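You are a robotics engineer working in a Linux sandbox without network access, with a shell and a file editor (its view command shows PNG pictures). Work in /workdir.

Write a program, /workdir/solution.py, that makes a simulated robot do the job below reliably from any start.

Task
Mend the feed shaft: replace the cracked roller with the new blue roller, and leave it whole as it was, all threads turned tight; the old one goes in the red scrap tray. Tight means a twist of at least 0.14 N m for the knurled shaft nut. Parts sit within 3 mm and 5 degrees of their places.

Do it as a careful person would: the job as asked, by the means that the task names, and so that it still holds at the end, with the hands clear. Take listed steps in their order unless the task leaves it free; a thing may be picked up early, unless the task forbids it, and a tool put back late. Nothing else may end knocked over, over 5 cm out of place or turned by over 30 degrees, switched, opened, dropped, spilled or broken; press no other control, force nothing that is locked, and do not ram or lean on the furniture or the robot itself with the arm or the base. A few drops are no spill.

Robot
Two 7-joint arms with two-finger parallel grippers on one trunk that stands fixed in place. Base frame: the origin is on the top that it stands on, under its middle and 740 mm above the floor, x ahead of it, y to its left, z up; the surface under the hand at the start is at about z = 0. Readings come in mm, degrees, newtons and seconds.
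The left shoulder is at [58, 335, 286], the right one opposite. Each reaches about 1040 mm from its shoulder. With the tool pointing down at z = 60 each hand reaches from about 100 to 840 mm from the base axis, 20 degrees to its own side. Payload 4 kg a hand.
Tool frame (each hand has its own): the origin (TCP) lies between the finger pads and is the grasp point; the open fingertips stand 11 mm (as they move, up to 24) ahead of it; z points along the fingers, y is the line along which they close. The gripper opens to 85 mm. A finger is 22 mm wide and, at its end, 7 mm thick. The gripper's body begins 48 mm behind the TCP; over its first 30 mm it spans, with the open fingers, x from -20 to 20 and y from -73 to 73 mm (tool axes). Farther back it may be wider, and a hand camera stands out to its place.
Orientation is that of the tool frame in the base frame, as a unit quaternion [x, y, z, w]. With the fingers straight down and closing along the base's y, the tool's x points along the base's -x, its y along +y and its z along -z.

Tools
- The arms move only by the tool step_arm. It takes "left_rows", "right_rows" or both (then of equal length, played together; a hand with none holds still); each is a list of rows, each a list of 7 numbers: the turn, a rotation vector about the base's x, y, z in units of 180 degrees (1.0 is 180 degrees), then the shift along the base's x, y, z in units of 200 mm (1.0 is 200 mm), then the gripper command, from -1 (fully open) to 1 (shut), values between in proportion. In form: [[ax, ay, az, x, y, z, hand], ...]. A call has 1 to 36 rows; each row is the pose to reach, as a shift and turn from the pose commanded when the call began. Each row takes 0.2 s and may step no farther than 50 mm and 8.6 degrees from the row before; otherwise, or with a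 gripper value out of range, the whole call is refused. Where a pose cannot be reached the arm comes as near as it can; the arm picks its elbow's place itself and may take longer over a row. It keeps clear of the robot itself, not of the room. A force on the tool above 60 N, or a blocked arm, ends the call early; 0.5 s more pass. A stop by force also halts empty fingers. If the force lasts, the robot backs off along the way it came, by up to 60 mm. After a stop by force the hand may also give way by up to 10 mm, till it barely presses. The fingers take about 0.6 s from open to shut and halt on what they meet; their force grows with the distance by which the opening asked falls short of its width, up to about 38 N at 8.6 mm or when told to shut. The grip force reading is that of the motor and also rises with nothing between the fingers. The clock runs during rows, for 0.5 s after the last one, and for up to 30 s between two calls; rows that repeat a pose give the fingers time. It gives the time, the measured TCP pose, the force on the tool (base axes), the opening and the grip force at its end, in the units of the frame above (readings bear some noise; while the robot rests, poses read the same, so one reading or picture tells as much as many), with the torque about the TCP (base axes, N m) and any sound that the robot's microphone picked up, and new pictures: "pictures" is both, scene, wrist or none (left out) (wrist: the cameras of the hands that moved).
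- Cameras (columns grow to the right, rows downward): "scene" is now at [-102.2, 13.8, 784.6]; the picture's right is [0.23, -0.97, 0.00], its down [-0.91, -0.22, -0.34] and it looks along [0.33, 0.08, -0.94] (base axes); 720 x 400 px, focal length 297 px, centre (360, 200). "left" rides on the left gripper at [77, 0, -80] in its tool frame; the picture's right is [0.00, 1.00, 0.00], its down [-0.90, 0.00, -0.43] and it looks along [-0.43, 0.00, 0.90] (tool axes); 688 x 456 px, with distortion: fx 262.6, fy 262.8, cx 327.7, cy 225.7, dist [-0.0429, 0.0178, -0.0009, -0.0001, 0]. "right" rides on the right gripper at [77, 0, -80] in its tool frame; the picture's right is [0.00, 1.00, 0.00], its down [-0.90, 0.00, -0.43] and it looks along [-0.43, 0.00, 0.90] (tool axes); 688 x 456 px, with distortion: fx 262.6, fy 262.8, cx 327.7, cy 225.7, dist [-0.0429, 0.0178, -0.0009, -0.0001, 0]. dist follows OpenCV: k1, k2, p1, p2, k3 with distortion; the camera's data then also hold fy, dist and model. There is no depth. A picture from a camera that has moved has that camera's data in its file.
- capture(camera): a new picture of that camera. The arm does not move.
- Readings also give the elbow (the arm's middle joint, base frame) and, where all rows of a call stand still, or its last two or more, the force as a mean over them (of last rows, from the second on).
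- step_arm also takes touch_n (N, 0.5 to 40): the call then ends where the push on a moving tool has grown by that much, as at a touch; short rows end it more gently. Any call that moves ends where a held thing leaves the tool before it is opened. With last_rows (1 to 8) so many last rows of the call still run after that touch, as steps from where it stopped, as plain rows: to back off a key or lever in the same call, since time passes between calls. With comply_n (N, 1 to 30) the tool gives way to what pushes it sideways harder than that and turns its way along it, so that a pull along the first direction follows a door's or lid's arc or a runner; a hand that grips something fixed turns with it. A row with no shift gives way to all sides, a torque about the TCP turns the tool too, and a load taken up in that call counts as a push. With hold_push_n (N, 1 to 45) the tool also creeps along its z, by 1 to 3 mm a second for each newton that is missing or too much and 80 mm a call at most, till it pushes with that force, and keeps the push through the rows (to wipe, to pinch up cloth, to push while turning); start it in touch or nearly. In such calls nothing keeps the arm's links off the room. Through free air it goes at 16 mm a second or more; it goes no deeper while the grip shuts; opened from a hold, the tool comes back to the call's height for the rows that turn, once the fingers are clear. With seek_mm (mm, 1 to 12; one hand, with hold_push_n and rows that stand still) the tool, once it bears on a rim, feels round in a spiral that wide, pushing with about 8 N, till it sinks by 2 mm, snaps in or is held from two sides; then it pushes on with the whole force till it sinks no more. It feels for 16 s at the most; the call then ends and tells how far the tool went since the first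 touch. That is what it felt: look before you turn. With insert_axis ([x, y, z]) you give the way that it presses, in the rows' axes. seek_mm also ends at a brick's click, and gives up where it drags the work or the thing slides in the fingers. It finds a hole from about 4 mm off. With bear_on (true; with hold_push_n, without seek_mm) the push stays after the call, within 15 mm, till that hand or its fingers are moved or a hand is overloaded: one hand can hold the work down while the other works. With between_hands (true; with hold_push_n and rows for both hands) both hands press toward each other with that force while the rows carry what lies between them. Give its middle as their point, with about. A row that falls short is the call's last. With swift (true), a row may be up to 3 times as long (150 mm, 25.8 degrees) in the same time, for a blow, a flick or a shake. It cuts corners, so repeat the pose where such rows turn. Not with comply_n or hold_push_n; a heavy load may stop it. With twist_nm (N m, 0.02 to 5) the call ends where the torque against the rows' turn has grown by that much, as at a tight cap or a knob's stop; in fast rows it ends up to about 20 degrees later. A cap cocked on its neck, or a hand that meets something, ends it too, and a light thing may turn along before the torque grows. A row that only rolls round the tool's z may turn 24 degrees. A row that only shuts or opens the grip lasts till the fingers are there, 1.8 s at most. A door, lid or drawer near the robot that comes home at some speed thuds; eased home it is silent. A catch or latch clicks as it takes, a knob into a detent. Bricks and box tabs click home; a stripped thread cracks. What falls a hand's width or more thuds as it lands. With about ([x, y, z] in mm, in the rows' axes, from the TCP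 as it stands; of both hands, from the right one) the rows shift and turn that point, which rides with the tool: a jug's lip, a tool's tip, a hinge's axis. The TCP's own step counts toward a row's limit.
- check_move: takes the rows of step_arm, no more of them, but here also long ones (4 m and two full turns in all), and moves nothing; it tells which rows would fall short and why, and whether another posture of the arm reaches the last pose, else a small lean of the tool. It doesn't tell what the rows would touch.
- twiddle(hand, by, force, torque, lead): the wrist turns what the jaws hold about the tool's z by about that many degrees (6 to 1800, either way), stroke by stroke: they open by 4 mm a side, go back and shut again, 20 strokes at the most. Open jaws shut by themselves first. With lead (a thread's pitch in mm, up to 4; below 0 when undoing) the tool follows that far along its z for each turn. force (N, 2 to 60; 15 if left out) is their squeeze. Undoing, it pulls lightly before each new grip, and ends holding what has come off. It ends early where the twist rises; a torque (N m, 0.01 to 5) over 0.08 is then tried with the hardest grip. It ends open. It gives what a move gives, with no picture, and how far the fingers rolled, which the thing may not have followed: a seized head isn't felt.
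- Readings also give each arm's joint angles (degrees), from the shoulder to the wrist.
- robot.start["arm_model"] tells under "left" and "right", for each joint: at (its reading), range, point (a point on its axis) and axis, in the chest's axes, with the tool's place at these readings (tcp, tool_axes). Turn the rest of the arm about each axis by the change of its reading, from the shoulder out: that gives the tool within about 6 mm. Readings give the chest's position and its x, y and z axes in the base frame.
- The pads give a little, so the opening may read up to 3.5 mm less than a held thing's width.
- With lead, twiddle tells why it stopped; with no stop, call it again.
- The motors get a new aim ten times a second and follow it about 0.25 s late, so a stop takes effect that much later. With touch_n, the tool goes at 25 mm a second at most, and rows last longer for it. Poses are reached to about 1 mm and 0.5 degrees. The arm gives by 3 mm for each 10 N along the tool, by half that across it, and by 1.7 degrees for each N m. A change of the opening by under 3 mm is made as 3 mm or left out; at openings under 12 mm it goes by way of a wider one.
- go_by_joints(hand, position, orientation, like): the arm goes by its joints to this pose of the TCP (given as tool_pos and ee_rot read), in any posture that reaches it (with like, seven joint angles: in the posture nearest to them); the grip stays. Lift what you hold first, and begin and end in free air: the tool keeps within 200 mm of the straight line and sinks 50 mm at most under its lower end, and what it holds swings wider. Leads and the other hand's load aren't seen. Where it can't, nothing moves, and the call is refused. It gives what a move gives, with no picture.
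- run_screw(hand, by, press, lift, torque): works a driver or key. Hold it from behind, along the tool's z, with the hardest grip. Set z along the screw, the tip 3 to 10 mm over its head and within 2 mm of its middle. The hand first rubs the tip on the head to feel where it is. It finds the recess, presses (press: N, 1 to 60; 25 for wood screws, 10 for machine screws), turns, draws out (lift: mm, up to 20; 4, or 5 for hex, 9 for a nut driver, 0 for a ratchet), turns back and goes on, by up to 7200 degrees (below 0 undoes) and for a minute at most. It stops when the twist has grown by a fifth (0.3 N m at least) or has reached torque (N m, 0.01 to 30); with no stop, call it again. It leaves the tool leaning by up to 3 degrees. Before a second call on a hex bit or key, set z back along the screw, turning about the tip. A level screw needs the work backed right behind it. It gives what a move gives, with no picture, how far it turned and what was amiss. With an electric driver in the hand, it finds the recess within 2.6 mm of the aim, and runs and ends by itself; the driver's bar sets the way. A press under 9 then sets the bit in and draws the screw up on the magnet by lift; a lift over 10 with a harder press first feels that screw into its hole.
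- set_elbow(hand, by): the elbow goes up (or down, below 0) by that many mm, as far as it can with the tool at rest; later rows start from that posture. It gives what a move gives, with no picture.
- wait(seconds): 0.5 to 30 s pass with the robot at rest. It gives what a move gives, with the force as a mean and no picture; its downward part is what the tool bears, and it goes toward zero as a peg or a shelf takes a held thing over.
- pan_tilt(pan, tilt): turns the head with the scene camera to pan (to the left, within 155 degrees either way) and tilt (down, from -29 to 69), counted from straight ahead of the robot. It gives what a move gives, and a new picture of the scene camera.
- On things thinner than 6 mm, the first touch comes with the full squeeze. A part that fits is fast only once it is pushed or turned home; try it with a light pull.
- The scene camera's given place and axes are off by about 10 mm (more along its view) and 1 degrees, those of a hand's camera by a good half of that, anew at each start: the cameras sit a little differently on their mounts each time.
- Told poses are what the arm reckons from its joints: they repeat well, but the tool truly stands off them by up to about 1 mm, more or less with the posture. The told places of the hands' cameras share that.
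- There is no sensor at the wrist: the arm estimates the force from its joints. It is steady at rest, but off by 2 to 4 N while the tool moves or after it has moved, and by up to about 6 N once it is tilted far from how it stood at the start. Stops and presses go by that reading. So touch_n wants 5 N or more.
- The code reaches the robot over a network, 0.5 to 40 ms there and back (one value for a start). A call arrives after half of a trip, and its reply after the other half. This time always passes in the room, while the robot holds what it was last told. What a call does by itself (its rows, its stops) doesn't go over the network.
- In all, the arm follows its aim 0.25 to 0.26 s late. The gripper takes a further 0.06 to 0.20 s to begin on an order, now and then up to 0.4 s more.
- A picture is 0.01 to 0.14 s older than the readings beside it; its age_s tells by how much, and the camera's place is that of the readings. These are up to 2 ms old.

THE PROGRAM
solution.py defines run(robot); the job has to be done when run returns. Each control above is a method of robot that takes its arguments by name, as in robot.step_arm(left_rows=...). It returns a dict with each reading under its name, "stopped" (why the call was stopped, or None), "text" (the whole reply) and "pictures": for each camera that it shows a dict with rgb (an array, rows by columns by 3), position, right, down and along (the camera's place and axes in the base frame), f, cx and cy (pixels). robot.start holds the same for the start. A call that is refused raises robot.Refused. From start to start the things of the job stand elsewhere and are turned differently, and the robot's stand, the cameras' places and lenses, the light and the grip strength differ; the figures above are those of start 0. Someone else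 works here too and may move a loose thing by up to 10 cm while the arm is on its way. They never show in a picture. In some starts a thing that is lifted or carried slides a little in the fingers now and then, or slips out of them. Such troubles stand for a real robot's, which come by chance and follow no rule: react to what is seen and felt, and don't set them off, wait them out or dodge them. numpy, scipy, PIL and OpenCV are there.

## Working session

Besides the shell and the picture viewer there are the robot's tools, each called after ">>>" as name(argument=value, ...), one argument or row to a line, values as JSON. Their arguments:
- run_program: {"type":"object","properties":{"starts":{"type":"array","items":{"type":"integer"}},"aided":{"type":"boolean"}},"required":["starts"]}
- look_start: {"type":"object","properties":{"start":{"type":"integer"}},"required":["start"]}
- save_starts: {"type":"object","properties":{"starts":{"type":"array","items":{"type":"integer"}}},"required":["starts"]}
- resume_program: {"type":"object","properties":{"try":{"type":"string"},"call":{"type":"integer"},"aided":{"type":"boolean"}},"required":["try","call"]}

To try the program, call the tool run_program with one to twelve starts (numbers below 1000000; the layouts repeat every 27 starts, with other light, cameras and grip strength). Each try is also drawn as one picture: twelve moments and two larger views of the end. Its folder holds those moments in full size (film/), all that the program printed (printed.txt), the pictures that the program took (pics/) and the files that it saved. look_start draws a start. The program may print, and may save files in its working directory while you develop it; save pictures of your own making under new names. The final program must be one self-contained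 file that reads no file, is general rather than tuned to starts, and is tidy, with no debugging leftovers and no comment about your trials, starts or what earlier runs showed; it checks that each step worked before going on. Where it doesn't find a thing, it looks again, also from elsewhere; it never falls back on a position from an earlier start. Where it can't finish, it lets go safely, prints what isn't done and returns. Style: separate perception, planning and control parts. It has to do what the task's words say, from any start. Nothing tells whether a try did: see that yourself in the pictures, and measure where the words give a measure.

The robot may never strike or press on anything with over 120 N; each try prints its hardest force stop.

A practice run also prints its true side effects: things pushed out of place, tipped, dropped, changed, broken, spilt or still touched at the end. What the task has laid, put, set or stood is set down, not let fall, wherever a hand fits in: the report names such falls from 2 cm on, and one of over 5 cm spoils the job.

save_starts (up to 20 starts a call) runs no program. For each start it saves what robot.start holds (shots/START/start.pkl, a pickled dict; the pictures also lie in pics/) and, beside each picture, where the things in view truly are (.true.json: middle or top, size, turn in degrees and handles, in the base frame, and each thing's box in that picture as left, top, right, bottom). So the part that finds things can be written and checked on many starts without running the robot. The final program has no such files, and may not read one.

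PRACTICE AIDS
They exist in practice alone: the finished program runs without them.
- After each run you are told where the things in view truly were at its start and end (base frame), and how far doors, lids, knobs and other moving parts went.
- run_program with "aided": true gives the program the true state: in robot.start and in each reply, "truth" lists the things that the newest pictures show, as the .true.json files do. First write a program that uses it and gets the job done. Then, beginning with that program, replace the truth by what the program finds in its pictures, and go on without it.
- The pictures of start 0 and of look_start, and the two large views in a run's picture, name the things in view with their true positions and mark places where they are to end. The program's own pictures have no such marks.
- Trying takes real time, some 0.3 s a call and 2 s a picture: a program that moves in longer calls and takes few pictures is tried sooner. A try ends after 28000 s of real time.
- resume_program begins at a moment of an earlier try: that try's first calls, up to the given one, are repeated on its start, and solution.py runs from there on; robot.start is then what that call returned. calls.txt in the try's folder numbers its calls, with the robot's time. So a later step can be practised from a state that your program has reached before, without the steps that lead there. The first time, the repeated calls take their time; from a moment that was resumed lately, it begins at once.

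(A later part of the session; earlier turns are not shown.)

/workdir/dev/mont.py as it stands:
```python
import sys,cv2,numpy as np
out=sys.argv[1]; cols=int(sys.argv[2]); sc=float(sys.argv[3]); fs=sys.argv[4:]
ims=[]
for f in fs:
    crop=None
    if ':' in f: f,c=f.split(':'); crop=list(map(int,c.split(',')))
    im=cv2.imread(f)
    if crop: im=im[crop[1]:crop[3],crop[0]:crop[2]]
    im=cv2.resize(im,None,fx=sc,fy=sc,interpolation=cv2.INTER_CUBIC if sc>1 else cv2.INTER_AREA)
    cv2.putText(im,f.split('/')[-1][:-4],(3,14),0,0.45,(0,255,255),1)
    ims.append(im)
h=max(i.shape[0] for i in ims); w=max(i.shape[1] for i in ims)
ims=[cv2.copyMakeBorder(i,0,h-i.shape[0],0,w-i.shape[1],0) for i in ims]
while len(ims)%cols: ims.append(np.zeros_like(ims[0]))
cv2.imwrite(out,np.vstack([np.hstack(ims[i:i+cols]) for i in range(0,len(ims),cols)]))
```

```bash
cd /workdir && cat src/b_perception.py && cat dev/ld.py && cat dev/t2.py && cat dev/t4.py
```

```text
# ======================================================================================
# Perception: shapes of known size are fitted to the colours and edges of the pictures
# ======================================================================================


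def ramp(x, zero, one):
    return np.clip((x - zero) / (one - zero), 0, 1)


def maximise(score, start, spans, steps, rounds=3):
    """The best values and their score: a grid round the start, then finer grids round the best."""
    best, spans, steps = np.array(start, float), np.array(spans, float), np.array(steps, float)
    for _ in range(rounds):
        counts = np.round(spans / steps)
        trials = best + grid(*(np.arange(-n, n + 1) for n in counts)) * steps
        scores = np.concatenate([score(trials[i:i + 4000]) for i in range(0, len(trials), 4000)])
        best, spans, steps = trials[scores.argmax()], np.minimum(spans, steps), steps / 3
    return best, scores.max()


class Camera:
    """A camera's place and lens."""

    def __init__(self, lens, position, axes):
        self.lens, self.position, self.axes = lens, position, axes

    @classmethod
    def of(cls, picture):
        axes = np.stack([picture["right"], picture["down"], picture["along"]], -1).astype(float)
        lens = {key: picture[key] for key in ("f", "fy", "cx", "cy", "dist") if key in picture}
        lens["size"] = np.array(picture["rgb"].shape[1::-1])
        return cls(lens, np.array(picture["position"], float), axes)

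    def remounted(self, error):
        """The camera as it truly sits, given its mount's shift and turn in its own axes."""
        turn = Rotation.from_rotvec(error[3:], degrees=True).as_matrix()
        return Camera(self.lens, self.position + self.axes @ error[:3], self.axes @ turn)

    def project(self, points):
        p = (points - self.position) @ self.axes
        x, y = np.clip(np.moveaxis(p[..., :2] / np.maximum(p[..., 2:], 1e-3), -1, 0), -3, 3)
        k1, k2, p1, p2, _ = self.lens.get("dist", np.zeros(5))
        r = x * x + y * y
        gain = 1 + k1 * r + k2 * r * r
        u = x * gain + 2 * p1 * x * y + p2 * (r + 2 * x * x)
        v = y * gain + 2 * p2 * x * y + p1 * (r + 2 * y * y)
        return np.stack([self.lens["f"] * u + self.lens["cx"],
                         self.lens.get("fy", self.lens["f"]) * v + self.lens["cy"]], -1)

    def frames(self, points, margin=2):
        """Whether the points lie within the picture."""
        pixels = self.project(points)
        return ((pixels > margin) & (pixels < self.lens["size"] - 1 - margin)).all(-1)


class View:
    """A picture. Colours are judged against the table's own, which takes out the light's tint."""

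    def __init__(self, picture, camera, table_points, fingers=()):
        self.camera = camera
        self.rgb = cv2.GaussianBlur(picture["rgb"][..., :3].astype(np.float32), (0, 0), 0.8) + 4
        self.free = np.ones(self.rgb.shape[:2], np.float32)
        for *centre, radius in fingers:
            depth = (centre - camera.position) @ camera.axes[:, 2]
            if depth > 2 * radius:
                u, v = camera.project(np.array(centre))
                cv2.circle(self.free, (int(u), int(v)), int(radius * camera.lens["f"] / depth), 0, -1)
        shown = table_points[self.sample(self.free, table_points) > 0.99]
        colours = self.sample(self.rgb, shown) if len(shown) > 20 else self.rgb[self.free > 0]
        self.table_colour = np.median(colours, 0)
        self._maps = {}

    def sample(self, image, points):
        """The image's values at these points of the room; 0 outside the picture."""
        return self.sample_pixels(image, self.camera.project(points))

    @staticmethod
    def sample_pixels(image, pixels):
        flat = pixels.reshape(-1, 2).astype(np.float32)
        padded = np.resize(flat, (len(flat) // 1024 + 1, 1024, 2)) if len(flat) else np.zeros((1, 1, 2), np.float32)
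        values = cv2.remap(image, padded, None, cv2.INTER_LINEAR).reshape(-1, *image.shape[2:])
        return values[:len(flat)].reshape(pixels.shape[:-1] + image.shape[2:])

    @cached_property
    def tones(self):
        """Redness, blueness and lightness beside the table's, as logarithms."""
        r, g, b = np.moveaxis(np.log(self.rgb / self.table_colour), -1, 0)
        return cv2.GaussianBlur(r - g, (0, 0), 0.8), cv2.GaussianBlur(b - g, (0, 0), 0.8), g

    @cached_property
    def slopes(self):
        image = self.rgb / self.table_colour
        return cv2.Sobel(image, -1, 1, 0, scale=1 / 8), cv2.Sobel(image, -1, 0, 1, scale=1 / 8)

    def colour(self, name):
        """How much each pixel looks like this colour, from 0 to 1."""
        if name not in self._maps:
            red, blue, light = self.tones
            tests = {
                "table": [(red, -0.06, -0.03), (red, 0.2, 0.12), (blue, 0.12, 0.06), (blue, -0.25, -0.15),
                          (light, -1.6, -1.2)],
                "card": [(red, 0, -0.04), (red, -0.25, -0.18), (blue, 0.1, 0.15), (light, -0.6, -0.3)],
                "plate": [(red, -0.08, -0.14), (red, -0.5, -0.4), (blue, 0.15, 0.25), (light, 0.3, 0.1)],
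                "red": [(red, 0.35, 0.55), (blue, -0.25, -0.1)],
                "blue": [(red, -0.28, -0.42), (blue, 0.25, 0.4)],
                "green": [(red, -0.22, -0.36), (blue, 0.25, 0.12)],
                "brass": [(red, -0.15, -0.05), (red, 0.55, 0.4), (blue, -0.14, -0.26)],
                "steel": [(red, 0, -0.05), (red, -0.32, -0.24), (blue, 0.1, 0.2), (light, -1.1, -0.7)],
                "grey": [(red, 0.45, 0.3), (red, -0.25, -0.15), (blue, 0.04, 0.1), (light, -1.5, -1.1)],
                "black": [(red, -0.35, -0.25), (red, 0.3, 0.2), (blue, -0.35, -0.2), (light, -0.8, -1.2)],
            }[name]
            self._maps[name] = np.prod([ramp(*test) for test in tests], 0).astype(np.float32)
        return self._maps[name]

    def shows(self, name, points):
        return self.sample(self.colour(name), points)

    def edge(self, points, tangents):
        """How strong an edge runs through each point in the given direction."""
        pixels = self.camera.project(points)
        along = unit(self.camera.project(points + 0.3 * tangents) - pixels)
        across = sum(sign * self.sample_pixels(slope, pixels) * along[..., k:k + 1]
                     for sign, slope, k in zip((1, -1), self.slopes, (1, 0)))
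        return np.sqrt(np.linalg.norm(across, axis=-1))


def circle(radius, z, start=0, end=360, count=20):
    """Points on an arc round the z axis."""
    return radius * heading(np.linspace(start, end, count, endpoint=end - start < 360)) + z * UP


def outline(size, out, z):
    """Points along the sides of a level rectangle, moved outward by `out`."""
    x, y = (np.linspace(8 - half, half - 8, 9) for half in size[:2])
    return np.vstack([grid(x, [-size[1] - out, size[1] + out], z), grid([-size[0] - out, size[0] + out], y, z)])


def find_table(view):
    """The table's place and half size, as the smallest rectangle round its colour."""
    step, ticks = 6, np.arange(-1200, 1200, 6)
    points = grid(ticks, ticks, 0).reshape(len(ticks), len(ticks), 3)
    mask = (cv2.GaussianBlur(view.shows("table", points), (0, 0), 1.5) > 0.6).astype(np.uint8)
    mask = cv2.morphologyEx(mask, cv2.MORPH_OPEN, np.ones((7, 7), np.uint8))
    _, labels = cv2.connectedComponents(mask)
    near = np.bincount(labels[(np.linalg.norm(points, axis=-1) < 500) & (mask > 0)], minlength=1)
    top = points[np.isin(labels, np.flatnonzero(near * step ** 2 > 100 ** 2))]
    if len(top) == 0:
        return None
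    (x, y), size, yaw = cv2.minAreaRect(top[:, :2].astype(np.float32))
    return np.array([x, y, yaw]), np.array(size) / 2


def facing(table, size, yaw):
    """The same table, described with its y axis as near as can be to that of a thing with this yaw."""
    quarters = int(round(wrap(yaw - table[2]) / 90))
    return table + [0, 0, 90 * quarters], size[::-1] if quarters % 2 else size


def score_shaft(view, xy):
    """How well a green pulley, over a blue roller, on the grey plate, shows at each xy."""
    toward = view.camera.position[:2] - xy
    places = np.c_[xy, np.degrees(np.arctan2(toward[:, 1], toward[:, 0]))]
    pulley = np.vstack([circle(16.5, z, -70, 70, 7) for z in (161, 167)])
    roller = np.vstack([circle(15, z, -60, 60, 5) for z in (123, 130)])
    green, blue, plate = (view.shows(name, placed(places, points)).mean(-1) for name, points in
                          (("green", pulley), ("blue", roller), ("plate", circle(31, PLATE[2], -100, 100, 9))))
    return np.sqrt(green) * (blue + plate) / 2


def score_plate(view, places):
    inner, outer = (placed(places, outline(PLATE, out, PLATE[2] / 2)) for out in (-5, 5))
    return (view.shows("plate", inner) * (1 - view.shows("plate", outer))).mean(-1)


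def score_tray(view, places):
    inner = view.shows("red", placed(places, outline(TRAY, -4, TRAY[2])))
    outer = np.minimum(*(view.shows("red", placed(places, outline(TRAY, 4, z))) for z in (0, TRAY[2])))
    return (inner - outer).mean(-1)


def score_leaflet(view, places, margin):
    """How well the card's face shows at each place, with the table beside its foot and its sides."""
    length = np.hypot(2 * LEAFLET[1], LEAFLET[2])

    def on_card(across_and_up):
        across, share = across_and_up[:, 0], across_and_up[:, 1] / length
        return placed(places, np.stack([across, (2 * share - 1) * LEAFLET[1], share * LEAFLET[2]], -1))

    def rim(out):
        across, up = np.linspace(-190, 190, 14), np.linspace(15, length - 15, 9)
        return on_card(np.vstack([grid(across, -out), grid([-LEAFLET[0] - out, LEAFLET[0] + out], up),
                                  grid(across[::2], length + out)]))

    inner, outer = rim(-margin), rim(margin)
    beside = view.shows("table", outer) + 0.5 * view.sample(view.free, outer) * (1 - view.shows("card", outer))
    return (view.shows("card", inner) * beside - view.shows("table", inner)).mean(-1)


def survey(view, world):
    """Fill in the table, shaft, tray and leaflet from a wide picture. Tells whether all were found."""
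    table = find_table(view)
    if table is None:
        return False
    world.table, world.table_size = table

    def best_of(score, spots, yaws, spans, steps):
        trials = np.array([(*spot[:2], yaw) for spot in spots for yaw in yaws]).reshape(-1, 3)
        if len(trials) == 0:
            return None, 0.0
        scores = np.concatenate([score(trials[i:i + 4000]) for i in range(0, len(trials), 4000)])
        return maximise(score, trials[scores.argmax()], spans, steps)

    spots = world.table_points(6, 30)
    shaft, shaft_fit = best_of(lambda p: score_shaft(view, p[:, :2]), spots, [0], [6, 6, 0], [2, 2, 1])
    shaft = maximise(lambda p: score_plate(view, p), shaft, [6, 6, 90], [3, 3, 6])[0]
    spots = world.table_points(10, 30)
    tray, tray_fit = best_of(lambda p: score_tray(view, p), spots[view.shows("red", spots + 20 * UP) > 0.3],
                             range(0, 180, 10), [9, 9, 9], [3, 3, 3])
    spots = world.table_points(16, 50)
    leaflet, leaflet_fit = best_of(lambda p: score_leaflet(view, p, 16),
                                   spots[view.shows("card", spots + LEAFLET[2] / 2 * UP) > 0.3],
                                   range(-180, 180, 6), [12, 12, 6], [6, 6, 2])
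    if min(shaft_fit, tray_fit, leaflet_fit) < 0.3:
        return False
    world.shaft, world.tray = shaft, tray
    world.leaflet = maximise(lambda p: score_leaflet(view, p, 6), leaflet, [16, 16, 4], [4, 4, 1])[0]
    world.table, world.table_size = facing(*table, leaflet[2])
    return True
import sys,pickle,glob,json,time,os
sys.path.insert(0,'/workdir/dev')
import util
_src=''.join(open(f).read() for f in sorted(glob.glob('/workdir/src/[a-e]_*.py')))
open('/tmp/all.py','w').write(_src); exec(compile(_src,'/tmp/all.py','exec'))
np.set_printoptions(suppress=True,linewidth=220,precision=2)
def start(s): return pickle.load(open(f'/workdir/shots/{s}/start.pkl','rb'))
def layout(s):
    th={}
    for c in ['scene','left','right']:
        for t in json.load(open(f'/workdir/shots/{s}/pics/000_{c}.true.json'))['things']:
            th[(t['name'],tuple(t.get('centre',t.get('top'))))]=t
    L=list(th.values()); g=lambda n:[t for t in L if t['name']==n]; pl=lambda t:np.array([*t.get('centre',t.get('top'))[:2],t['yaw']])
    return dict(shaft=pl(g('knurled shaft nut')[0]),leaflet=pl(g('leaflet')[0]),tray=pl(g('feed scrap')[0]),spare=pl([t for t in g('blue roller') if t['centre'][2]<20][0]))
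def draw(im,cam,P,col,closed=True):
    cv2.polylines(im,[(cam.project(np.array(P,float))*16).astype(np.int32)],closed,col,1,cv2.LINE_AA,4)
def rect(h,z): return np.array([[-h[0],-h[1],z],[h[0],-h[1],z],[h[0],h[1],z],[-h[0],h[1],z]],float)
def dense(P):
    return np.vstack([np.linspace(a,b,12) for a,b in zip(P,np.roll(P,-1,0))])
def drawworld(im,cam,w):
    if w.table is not None: draw(im,cam,dense(placed(w.table,rect(w.table_size,0))),(0,255,255))
    if w.shaft is None: return
    draw(im,cam,dense(placed(w.shaft,rect(PLATE,8))),(255,255,0)); draw(im,cam,placed(w.shaft,circle(14,183)),(255,0,255)); draw(im,cam,dense(placed(w.tray,rect(TRAY,30))),(0,255,0))
    L=rect(LEAFLET,0); L[2:,2]=265; draw(im,cam,dense(placed(w.leaflet,L)),(255,0,0))
def sheet(ims,cols,out='/workdir/pics/m.png',sc=1):
    ims=list(ims)
    while len(ims)%cols: ims.append(np.zeros_like(ims[0]))
    cv2.imwrite(out,cv2.resize(np.vstack([np.hstack(ims[i:i+cols]) for i in range(0,len(ims),cols)])[:,:,::-1],None,fx=sc,fy=sc,interpolation=cv2.INTER_AREA if sc<1 else cv2.INTER_CUBIC))
import sys,pickle; sys.path.insert(0,'dev')
from util import *
from scipy.spatial.transform import Rotation as Rot
from scipy.optimize import least_squares
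np.set_printoptions(suppress=True,linewidth=200,precision=2)
def fix(c,m):
    c=dict(c); A=np.stack([c['right'],c['down'],c['along']],1); c['position']=c['position']+A@m[:3]; A=A@Rot.from_rotvec(m[3:],degrees=True).as_matrix(); c['right'],c['down'],c['along']=A.T; return c
def orth(c,x,y,z,half,res):
    X,Y=np.meshgrid(np.arange(-half,half+1e-6,res)+x,np.arange(-half,half+1e-6,res)+y)
    uv=proj(c,np.stack([X,Y,np.full_like(X,z)],-1)).astype(np.float32)
    return cv2.remap(c['rgb'],uv[...,0],uv[...,1],cv2.INTER_CUBIC)
def ring(c,x,y,z,half=30,res=.25,radii=(4.1,13.5)):
    im=orth(c,x,y,z,half,res).astype(np.float32); im=cv2.GaussianBlur(im,(0,0),2)
    gx=cv2.Sobel(im,-1,1,0); gy=cv2.Sobel(im,-1,0,1); S=0
    n=im.shape[0]
    for r in radii:
        for a in np.arange(0,360,15.):
            ca,sa=np.cos(np.radians(a)),np.sin(np.radians(a)); g=np.sqrt(np.linalg.norm(gx*ca+gy*sa,axis=-1))
            S=S+cv2.warpAffine(g,np.float32([[1,0,-r*ca/res],[0,1,-r*sa/res]]),(n,n))
    j,i=np.unravel_index(S.argmax(),S.shape); return np.array([x-half+i*res,y-half+j*res,z])
if __name__=='__main__':
    fs=[f'runs/005_start0/pics/0{k}_right.png' for k in '03 04 05 07 08 09 11 12 13 15 17'.split()]
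    C=[load(f) for f in fs]; P=[ring(c,151,127,183) for c in C]; U=[proj(c,p) for c,p in zip(C,P)]
    print(np.array(P))
    def res(v): return np.concatenate([(proj(fix(c,v[:6]),v[6:])-u)/.5 for c,u in zip(C,U)]+[v[:3]/5,v[3:6]/.6])
    r=least_squares(res,np.r_[np.zeros(6),151,127,183]); print(r.x,(res(r.x)*.5).round(1)); np.save('dev/mount0.npy',r.x)
    m=r.x[:6]; out=[]
    for k in (2,3,4,9):
        out.append(orth(fix(C[k],m),151,127,8,70,.35))
    cv2.imwrite('pics/m.png',np.hstack(out)[:,:,::-1])
    L=runlog('runs/006_start0'); out=[]
    for n,(x,y,z) in {135:(260,20,24),137:(260,20,24),147:(260,80,14),159:(260,140,12),172:(261,200,12),122:(196,16,34)}.items():
        c=fix(load(L[n]['files']['right']),m); p=ring(c,x,y,z,10,radii=(4.2,)); print(n,p,[t['centre'] for t in L[n]['reply']['truth'] if 'centre' in t and abs(t['centre'][1]-y)<8 and abs(t['centre'][0]-x)<12]); out.append(orth(c,*p,20,.15))
    cv2.imwrite('pics/m2.png',np.hstack(out)[:,:,::-1])
exec(open('/workdir/dev/ld.py').read())
ims=[]
for s in range(27):
    st=start(s); p=st['pictures']['scene']; L=layout(s); t=time.time()
    v=View(p,Camera.of(p),grid(np.arange(100,300,10),np.arange(-250,250,10),0)); w=World({}); ok=survey(v,w)
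    im=p['rgb'].copy(); drawworld(im,v.camera,w); ims.append(im)
    if not ok: print(s,'FAILED'); continue
    d=lambda k,per:np.r_[(getattr(w,k)-L[k])[:2],(getattr(w,k)[2]-L[k][2]+per/2)%per-per/2].round()
    print(s,'shaft',d('shaft',180),'tray',d('tray',180),'leaf',d('leaflet',360),'table',w.table.round(),w.table_size.round(),'fit',score_shaft(v,w.shaft[None,:2]),score_plate(v,w.shaft[None]),score_tray(v,w.tray[None]),score_leaflet(v,w.leaflet[None],16),round(time.time()-t,1))
sheet(ims[12:],3,sc=.88)
```

```bash
cd /workdir && cat dev/base2.py && cat dev/kin.py && cat dev/util.py && cat dev/e5.py dev/e6.py; cat dev/mc.py
```

```text
import cv2, json
def gcmd(w): return float(np.clip(1-2*w/85.,-1,1))
class Log:
    def __init__(s,robot): s.r=robot; s.start=robot.start; s.Refused=robot.Refused; s.n=0; s.f=open('log.jsonl','w')
    def __getattr__(s,name):
        fn=getattr(s.r,name)
        def call(**kw):
            s.n+=1; r=fn(**kw)
            s.f.write(json.dumps(dict(n=s.n,call=name,kw=kw,reply={k:v for k,v in r.items() if k!='pictures'},pics=list(r.get('pictures',{}))),default=lambda o:np.asarray(o).tolist())+'\n'); s.f.flush()
            return r
        return call
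class Arm:
    def __init__(s, robot, hand):
        s.robot=robot; s.hand=hand; s.last=robot.start; s.K=Kin(robot.start,hand) if 'arm_model' in robot.start else None; s.sync(); s.g=-1.0
    def sync(s):
        s.p=s.rd('tool_pos'); s.R=Rot.from_quat(s.rd('ee_rot'))
    def rd(s,k): return np.array(s.last[s.hand+'_'+k],float)
    def joints(s,p,az,tilt):
        R=tool_matrix(az,tilt); q=s.K.solve(np.array(p,float),R)[0]
        s.last=s.robot.go_by_joints(hand=s.hand,position=[float(v) for v in p],orientation=Rot.from_matrix(R).as_quat().tolist(),like=q.tolist()); s.p=np.array(p,float); s.R=Rot.from_matrix(R)
    def go(s,p=None,ori=None,w=None,g=None,step=40,astep=8,hold=0,tag='',**kw):
        p=s.p if p is None else np.array(p,float); R=s.R if ori is None else Rot.from_matrix(tool_matrix(*ori)); g=(s.g if w is None else gcmd(w)) if g is None else g
        d=p-s.p; rv=(R*s.R.inv()).as_rotvec(degrees=True)
        n=int(min(36-hold,max(1,np.ceil(np.linalg.norm(d)/step),np.ceil(np.linalg.norm(rv)/astep))))
        rows=[[float(v) for v in list(rv*k/n/180)+list(d*k/n/200)+[g]] for k in range(1,n+1)]; rows+=[rows[-1]]*hold
        s.last=s.robot.step_arm(**{s.hand+'_rows':rows},**kw); s.g=g
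        s.p=p; s.R=R; s.show(tag)
        if s.last['stopped'] or np.linalg.norm(s.rd('tool_pos')-p)>8: s.sync()
        return s.last
    def show(s,tag=''):
        extra=[l for l in s.last['text'].split('\n') if not l.startswith(('left','right','chest','head','t:'))]
        print(s.robot.n,tag,'t',s.last['t'],'pos',s.rd('tool_pos'),'err',(s.rd('tool_pos')-s.p).round(1),'F',s.rd('wrist_force'),'M',s.rd('moment'),'w',s.rd('grip_width'),'ff',s.rd('finger_force'),'q',s.rd('joint angles').round(),extra)
np.set_printoptions(suppress=True,linewidth=200)
def tcp(xy,z,az,tilt): return np.array([xy[0],xy[1],z])-16*tool_matrix(az,tilt)[:,2]
import numpy as np
from scipy.spatial.transform import Rotation as Rot

def tool_matrix(az, tilt):
    az, tilt = np.broadcast_arrays(np.radians(az), np.radians(tilt))
    ca, sa, ct, st = np.cos(az), np.sin(az), np.cos(tilt), np.sin(tilt)
    x = np.stack([ca*ct, sa*ct, -st], -1); y = np.stack([sa, -ca, 0*ca], -1); z = np.stack([-ca*st, -sa*st, -ct], -1)
    return np.stack([x, y, z], -1)

class Kin:
    def __init__(s, start, hand):
        m = start['arm_model'][hand]
        pts = np.array(start['chest position']) + np.array(m['point'] + [m['tcp']]) @ np.array(start['chest axes'])
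        ax = np.array(m['axis']) @ np.array(start['chest axes'])
        s.shoulder = np.array([pts[0,0], pts[0,1], pts[1,2]])
        s.upper, s.fore, s.tool = (np.linalg.norm(pts[a]-pts[b]) for a, b in ((1,3),(3,5),(5,7)))
        s.sign = np.ones(7)
        for j in (0,2,4,6): s.sign[j] = np.sign(ax[j] @ (pts[j+1]-pts[j]))
        s.range = np.array(m['range'])
    def solve(s, p, R):
        wrist = p - s.tool*R[...,2]; v = wrist - s.shoulder
        r = np.hypot(v[...,0], v[...,1]); a = np.arctan2(v[...,1], v[...,0])
        q4 = np.arccos(np.clip(((v**2).sum(-1) - s.upper**2 - s.fore**2)/(2*s.upper*s.fore), -1, 1))
        q2 = np.arctan2(r, v[...,2]) - np.arctan2(s.fore*np.sin(q4), s.upper + s.fore*np.cos(q4))
        F = tool_matrix(np.degrees(a), np.degrees(q2+q4)) * [1,-1,-1]
        M = np.swapaxes(F,-1,-2) @ R
        q5 = np.arctan2(M[...,1,2], M[...,0,2]); q6 = np.arccos(np.clip(M[...,2,2],-1,1)); q7 = np.arctan2(-M[...,2,1], M[...,2,0])
        q = np.degrees(np.stack([a,q2,0*a,q4,q5,q6,q7],-1))*s.sign
        elbow = s.shoulder + s.upper*np.stack([np.cos(a)*np.sin(q2), np.sin(a)*np.sin(q2), np.cos(q2)],-1)
        margin = np.minimum(q-s.range[:,0], s.range[:,1]-q)
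        margin[...,3] = np.minimum(margin[...,3], q[...,3]-20)
        return q, elbow, wrist, np.minimum(margin.min(-1), (r-100)/4)

def tip_reach(w): return np.interp(w,[0,28,34,42,60,85],[24.3,24,23.4,22.4,19.5,11])
def hand_balls(w):
    t = tip_reach(w); h = w/2; k = 28+0.3*w
    b = [(84,0,-88,22),(55,0,-108,14),(52,22,-152,26),(52,-22,-152,26),(0,0,-70,21),(0,0,-118,40),(0,0,-165,46),(0,0,-215,46),(0,0,-262,46),(0,0,-310,56)]
    for s in (1,-1):
        b += [(7,s*(h+3.5),t-4,4.5),(-7,s*(h+3.5),t-4,4.5),(0,s*(h+6),t-18,11),(0,s*(h+11),t-36,14),(0,s*(0.5*(h+k)+8),t-58,19),(0,s*k,-68,20),(0,s*22,-80,21)]
    return np.array(b,float)
def d_cyl(P,x,y,r,top):
    a=np.hypot(P[...,0]-x,P[...,1]-y)-r; b=P[...,2]-top
    return np.hypot(np.maximum(a,0),np.maximum(b,0))+np.minimum(np.maximum(a,b),0)
def d_box(P,c,yaw,half):
    d=np.abs((P-c)@Rot.from_euler('z',yaw,degrees=True).as_matrix())-half
    return np.linalg.norm(np.maximum(d,0),axis=-1)+np.minimum(d.max(-1),0)
def d_cap(P,a,b,r):
    a=np.array(a,float);b=np.array(b,float);t=np.clip((P-a)@(b-a)/((b-a)@(b-a)),0,1)
    return np.linalg.norm(P-a-t[...,None]*(b-a),axis=-1)-r
def d_leaf(P,c,yaw):
    L=(P-[c[0],c[1],0])@Rot.from_euler('z',yaw,degrees=True).as_matrix()
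    slope=(-(L[...,1]+96.5)*265+L[...,2]*193)/np.hypot(265,193)
    return np.maximum(slope,d_box(P,np.array([c[0],c[1],132]),yaw,np.array([210,96.5,133])))
def d_robot(P):
    d=[d_cyl(P,0,0,48,85),d_box(P,np.array([-20,0,100.]),0,np.array([102,32,14.])),d_cap(P,(0,0,110),(-130,0,720),22)]
    for y in (330,-330): d+=[d_cyl(P,60,y,48,290),d_cap(P,(60,y,250),(60,y,290),64)]
    return np.min(d,0)
import json,cv2,numpy as np,pickle
def load(f):
    d=json.load(open(f[:-4]+'.json')); d={k:(np.array(v,float) if isinstance(v,list) else v) for k,v in d.items()}
    d['rgb']=cv2.imread(f)[:,:,::-1].copy(); return d
def proj(c,P):
    P=np.asarray(P,float)-c['position']; z=P@c['along']; x=P@c['right']/z; y=P@c['down']/z
    if 'dist' in c:
        k1,k2,p1,p2,k3=c['dist']; r=x*x+y*y; g=1+k1*r+k2*r*r
        x,y=x*g+2*p1*x*y+p2*(r+2*x*x), y*g+p1*(r+2*y*y)+2*p2*x*y
    return np.stack([c['f']*x+c['cx'],c.get('fy',c['f'])*y+c['cy']],-1)
def ray(c,u,v):
    K=np.array([[c['f'],0,c['cx']],[0,c.get('fy',c['f']),c['cy']],[0,0,1]])
    x,y=cv2.undistortPoints(np.array([[[u,v]]],float),K,np.array(c.get('dist',np.zeros(5))))[0,0]
    d=c['along']+x*c['right']+y*c['down']; return d/np.linalg.norm(d)
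def onz(c,u,v,z=0):
    d=ray(c,u,v); return c['position']+d*(z-c['position'][2])/d[2]
def tri(obs):
    A=np.zeros((3,3));b=np.zeros(3)
    for c,u,v in obs:
        d=ray(c,u,v);M=np.eye(3)-np.outer(d,d);A+=M;b+=M@c['position']
    return np.linalg.solve(A,b)
def ortho(c,x0=-300,x1=800,y0=-900,y1=900,res=3,z=0):
    X,Y=np.meshgrid(np.arange(x1,x0,-res),np.arange(y1,y0,-res),indexing='ij')
    uv=proj(c,np.stack([X,Y,np.full_like(X,z)],-1)).astype(np.float32)
    return cv2.remap(c['rgb'],uv[...,0],uv[...,1],cv2.INTER_LINEAR)
import glob,os
def runlog(run):
    L=[json.loads(l) for l in open(run+'/log.jsonl')]
    files={c:sorted(f for f in glob.glob(f'{run}/pics/*_{c}.png') if not os.path.basename(f).startswith('000_')) for c in ('left','right','scene')}
    for c in files: files[c].sort(key=lambda f:int(os.path.basename(f).split('_')[0]))
    for e in L: e['files']={c:files[c].pop(0) for c in e['pics'] if files[c]}
    return {e['n']:e for e in L}
def nut(A):
    T=[t for t in A.last['truth'] if 'nut' in t['name']]
    print('      nut',[(t['centre'],t['tilt'],t['yaw'],{k:v for k,v in t.items() if k not in('name','centre','tilt','yaw','size','box','foot_top_z')}) for t in T],'az',az(A))
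def az(A):
    x=Rot.from_quat(A.rd('ee_rot')).as_matrix()[:,0]; return round(float(np.degrees(np.arctan2(x[1],x[0]))),1)
def roll(A,by,g,dz=0,rate=20,**kw):
    n=int(np.ceil(abs(by)/rate)); rows=[[0,0,0,0,0,0,g]]+[[0,0,by*k/n/180,0,0,dz*k/n/200,g] for k in range(1,n+1)]
    A.last=A.robot.step_arm(right_rows=rows,**kw); A.g=g; A.R=Rot.from_euler('z',by,degrees=True)*A.R; A.p[2]+=dz; A.show('roll %d'%by); nut(A)
    if A.last['stopped']: A.R=Rot.from_quat(A.rd('ee_rot'))
def run(robot):
    robot=Log(robot); print(list(robot.start))
    A=Arm(robot,'right'); A.g=1.
    A.go(A.p+[0,0,-1]); roll(A,80,1.)
    for k in range(22):
        roll(A,-150,1.,dz=-0.5,twist_nm=0.2)
        if A.last['stopped']: print(A.last['stopped']); 
        if A.last['stopped'] and k>8: break
        roll(A,100-az(A),gcmd(40))
    A.last=robot.wait(seconds=1); A.show()
    A.go(w=42); A.go(A.p+[0,0,40]); nut(A)
def truth(robot,name,low=None):
    T=robot.capture(camera='right')['truth']
    r=[t for t in T if t['name']==name and (low is None or (t['centre'][2]<30)==low)]
    print('   truth',[(t['name'],t['centre'],t['tilt'],t['yaw']) for t in r])
    return r[0] if r else None
def roll(A,by,g,first=True,rate=23.5,**kw):
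    n=int(np.ceil(abs(by)/rate)); rows=[[0,0,0,0,0,0,g]]+[[0,0,by*k/n/180,0,0,0,g] for k in range(1,n+1)]
    A.last=A.robot.step_arm(right_rows=rows,**kw); A.g=g; A.R=Rot.from_euler('z',by,degrees=True)*A.R; A.show('roll %d'%by)
    if A.last['stopped']: A.R=Rot.from_quat(A.rd('ee_rot'))
def at(xy,zb,part,az):
    d,h,seat,tilt,gz=PARTS[part]
    return tcp(xy,zb+gz,az,tilt) if tilt else np.array([xy[0],xy[1],zb+gz+tip_reach(d)])
PARTS={'knurled shaft nut':(28,12,171,0,2.5),'belt pulley':(34,12,158,0,2.5),'brass bush':(18,14,144,0,2.5),'blue roller':(30,24,120,0,6),'long spacer':(16,34,86,30,19),'cracked roller':(30,24,62,30,15.5),'spare':(30,24,62,30,15.5)}
S=np.array([151,127.])
def place(A,part,xy,az,z0=0):
    d,h,seat,tilt,gz=PARTS[part]
    A.go(at(xy,205,part,az),(az,tilt),tag='carry'); A.go(at(xy,z0+12,part,az),tag='down',pictures='wrist')
    A.go(at(xy,z0-4,part,az),step=2,touch_n=5,tag='set'); A.go(w=d+18,tag='open',pictures='wrist')
    A.go(at(xy,50,part,az),pictures='wrist',tag='up'); print([ (t['name'],t['centre'],t['tilt']) for t in A.last['truth'] if t['name']==part]); A.go(at(xy,205,part,az))
def pick(A,part,xy,az):
    d,h,seat,tilt,gz=PARTS[part]
    A.go(at(xy,205,part,az),(az,tilt),w=d+18,tag='go'); A.go(at(xy,50,part,az),pictures='wrist')
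    T=[t for t in A.last['truth'] if t['name']==part.replace('spare','blue roller') and t['centre'][2]<30]; T.sort(key=lambda t:np.hypot(*(np.array(t['centre'][:2])-xy)))
    print('   at',xy,[(t['centre'],t['tilt']) for t in T]); xy=np.array(T[0]['centre'][:2])
    A.go(at(xy,50,part,az)); A.go(at(xy,0,part,az),step=5,touch_n=12,tag='down',pictures='wrist'); A.go(g=1.,tag='grip',pictures='wrist'); A.go(at(xy,205,part,az),tag='lift')
def insert(A,part,az,off=(0,0),release=True):
    d,h,seat,tilt,gz=PARTS[part]; xy=S+off
    A.go(at(xy,225,part,az),(az,tilt),pictures='wrist',tag='over'); A.go(at(xy,187,part,az),step=20,pictures='wrist',tag='hover')
    print([ (t['name'],t['centre'],t['tilt']) for t in A.last['truth'] if t.get('centre',[0,0,0])[2]>185])
    A.go(at(xy,max(seat-3,170),part,az),step=2,touch_n=6,tag='enter')
    if A.last['stopped'] and 'nut' not in part:
        A.last=A.robot.step_arm(right_rows=[[0,0,0,0,0,0,1.]]*3,hold_push_n=8,seek_mm=4,insert_axis=[0,0,-1]); A.sync(); A.show('seek')
    if 'nut' in part: return
    p=at(xy,seat-3,part,az); p[:2]=A.p[:2]
    A.go(p,step=5,touch_n=12,tag='slide',pictures='wrist'); A.go(w=d+18,tag='open'); A.go(at(xy,205,part,az),step=25,tag='up')
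def nut(A):
    T=[t for t in A.last['truth'] if 'nut' in t['name']]
    print('      nut',[(t['centre'],t['tilt'],t['yaw'],{k:v for k,v in t.items() if k not in('name','centre','tilt','yaw','size','box','foot_top_z')}) for t in T],'az',az(A))
def az(A):
    x=Rot.from_quat(A.rd('ee_rot')).as_matrix()[:,0]; return round(float(np.degrees(np.arctan2(x[1],x[0]))),1)
def roll2(A,by,g,dz=0,rate=20,**kw):
    n=int(np.ceil(abs(by)/rate)); rows=[[0,0,0,0,0,0,g]]+[[0,0,by*k/n/180,0,0,dz*k/n/200,g] for k in range(1,n+1)]
    A.last=A.robot.step_arm(right_rows=rows,**kw); A.g=g; A.R=Rot.from_euler('z',by,degrees=True)*A.R; A.p[2]+=dz; A.show('roll %d'%by); nut(A)
    if A.last['stopped']: A.R=Rot.from_quat(A.rd('ee_rot'))

def run(robot):
    robot=Log(robot); A=Arm(robot,'right'); A.g=1.; N='knurled shaft nut'
    A.go(A.p+[0,0,30]); place(A,N,(260,200),20)
    for part,spot in (('belt pulley',(260,140)),('brass bush',None)):
        d,h,seat,tilt,gz=PARTS[part]
        A.go(at(S,205,part,20),(20,0),w=d+14); A.go(at(S,seat,part,20),step=10,touch_n=12); A.go(g=1.); A.go(at(S,190,part,20),step=10,tag='off')
        if spot: place(A,part,spot,20)
    z0=at(S,0,part,20)[2]; bot=lambda:A.rd('tool_pos')[2]-z0
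    def seek(mm):
        t=A.last['t']; A.last=robot.step_arm(right_rows=[[0,0,0,0,0,0,1.]]*3,hold_push_n=8,seek_mm=mm,insert_axis=[0,0,-1]); A.sync(); A.show('seek%g'%mm); print('     bottom',bot(),'dt',A.last['t']-t)
    def down(z,step,touch):
        p=A.p.copy(); p[2]=z0+z; A.last=robot.step_arm(right_rows=[[0,0,0,0,0,(p[2]-A.p[2])*k/n/200,1.] for n in [int(np.ceil(abs(p[2]-A.p[2])/step))] for k in range(1,n+1)],touch_n=touch)
        if A.last['stopped']: p[2]=A.rd('tool_pos')[2]
        A.p=p; A.show('down'); print('     bottom',bot())
    for k,off in enumerate([(0.9,0),(0,-1.2),(-1.5,1),(2.5,0),(-2,-2),(0,3),(0.6,0.6),(0,0)]):
        print('== test',off); t0=A.last['t']
        A.go(at(S+off,187,part,20),step=10)
        down(160,3,6)
        for j in range(3):
            if bot()<164: break
            seek(4 if bot()>175 else 2)
        if bot()>146: down(141,5,12)
        print('== result',bot(),'time',A.last['t']-t0)
        if k<7: A.go(A.p*[1,1,0]+[0,0,z0+187],step=10)
    A.go(w=32); A.go(at(S,205,part,20))
    pick(A,'belt pulley',np.array([260,140.]),20); insert(A,'belt pulley',20,release=True)
    pick(A,N,np.array([260,200.]),20); insert(A,N,20)
    A.p[2]=A.rd('tool_pos')[2]
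    A.go(A.p+[0,0,-1]); roll2(A,80,1.)
    for k in range(22):
        roll2(A,-150,1.,dz=-0.5,twist_nm=0.12)
        if A.last['stopped'] and k>11: break
        roll2(A,100-az(A),gcmd(40))
    A.last=robot.wait(seconds=1); A.show()
    roll2(A,100-az(A),gcmd(40)); A.last=robot.wait(seconds=1); A.show('open')
    A.go(g=1.); A.last=robot.wait(seconds=1); A.show('shut')
    for k in range(30):
        roll2(A,-3 if k<20 else -10,1.); A.last=robot.wait(seconds=.6); A.show('   mean')
    A.go(w=42); A.go(A.p+[0,0,40]); nut(A)
import sys,subprocess; sys.path.insert(0,'dev')
from util import *
run,cols,sc,crop=sys.argv[1:5]; L=runlog(run); fs=[]
for n in sys.argv[5:]:
    for f in L[int(n)]['files'].values(): fs.append(f+('' if crop=='-' else ':'+crop))
subprocess.run(['python3','dev/mont.py','pics/m.png',cols,sc]+fs)
```

```bash
cd /workdir && python3 dev/mc.py runs/006_start0 3 0.8 - 109 111 114 115 122 124 127 128 135 137 140 141 && ls runs/006_start0 && cat runs/006_start0/calls.txt | sed -n 1,20p
```

```text
calls.txt
film
film.png
log.jsonl
pics
printed.txt
solution.py
1 12.4 s go_by_joints
2 14.9 s step_arm
3 16.5 s step_arm
4 21.2 s step_arm
5 25.7 s step_arm
6 25.7 s capture
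7 27.2 s step_arm
8 31.5 s step_arm
9 36.7 s step_arm
10 37.4 s step_arm
11 41.5 s step_arm
12 46.4 s step_arm
13 47.1 s step_arm
14 51.4 s step_arm
15 56.4 s step_arm
16 56.5 s capture
17 57.2 s step_arm
18 61.3 s step_arm
19 66.2 s step_arm
20 66.9 s step_arm
```

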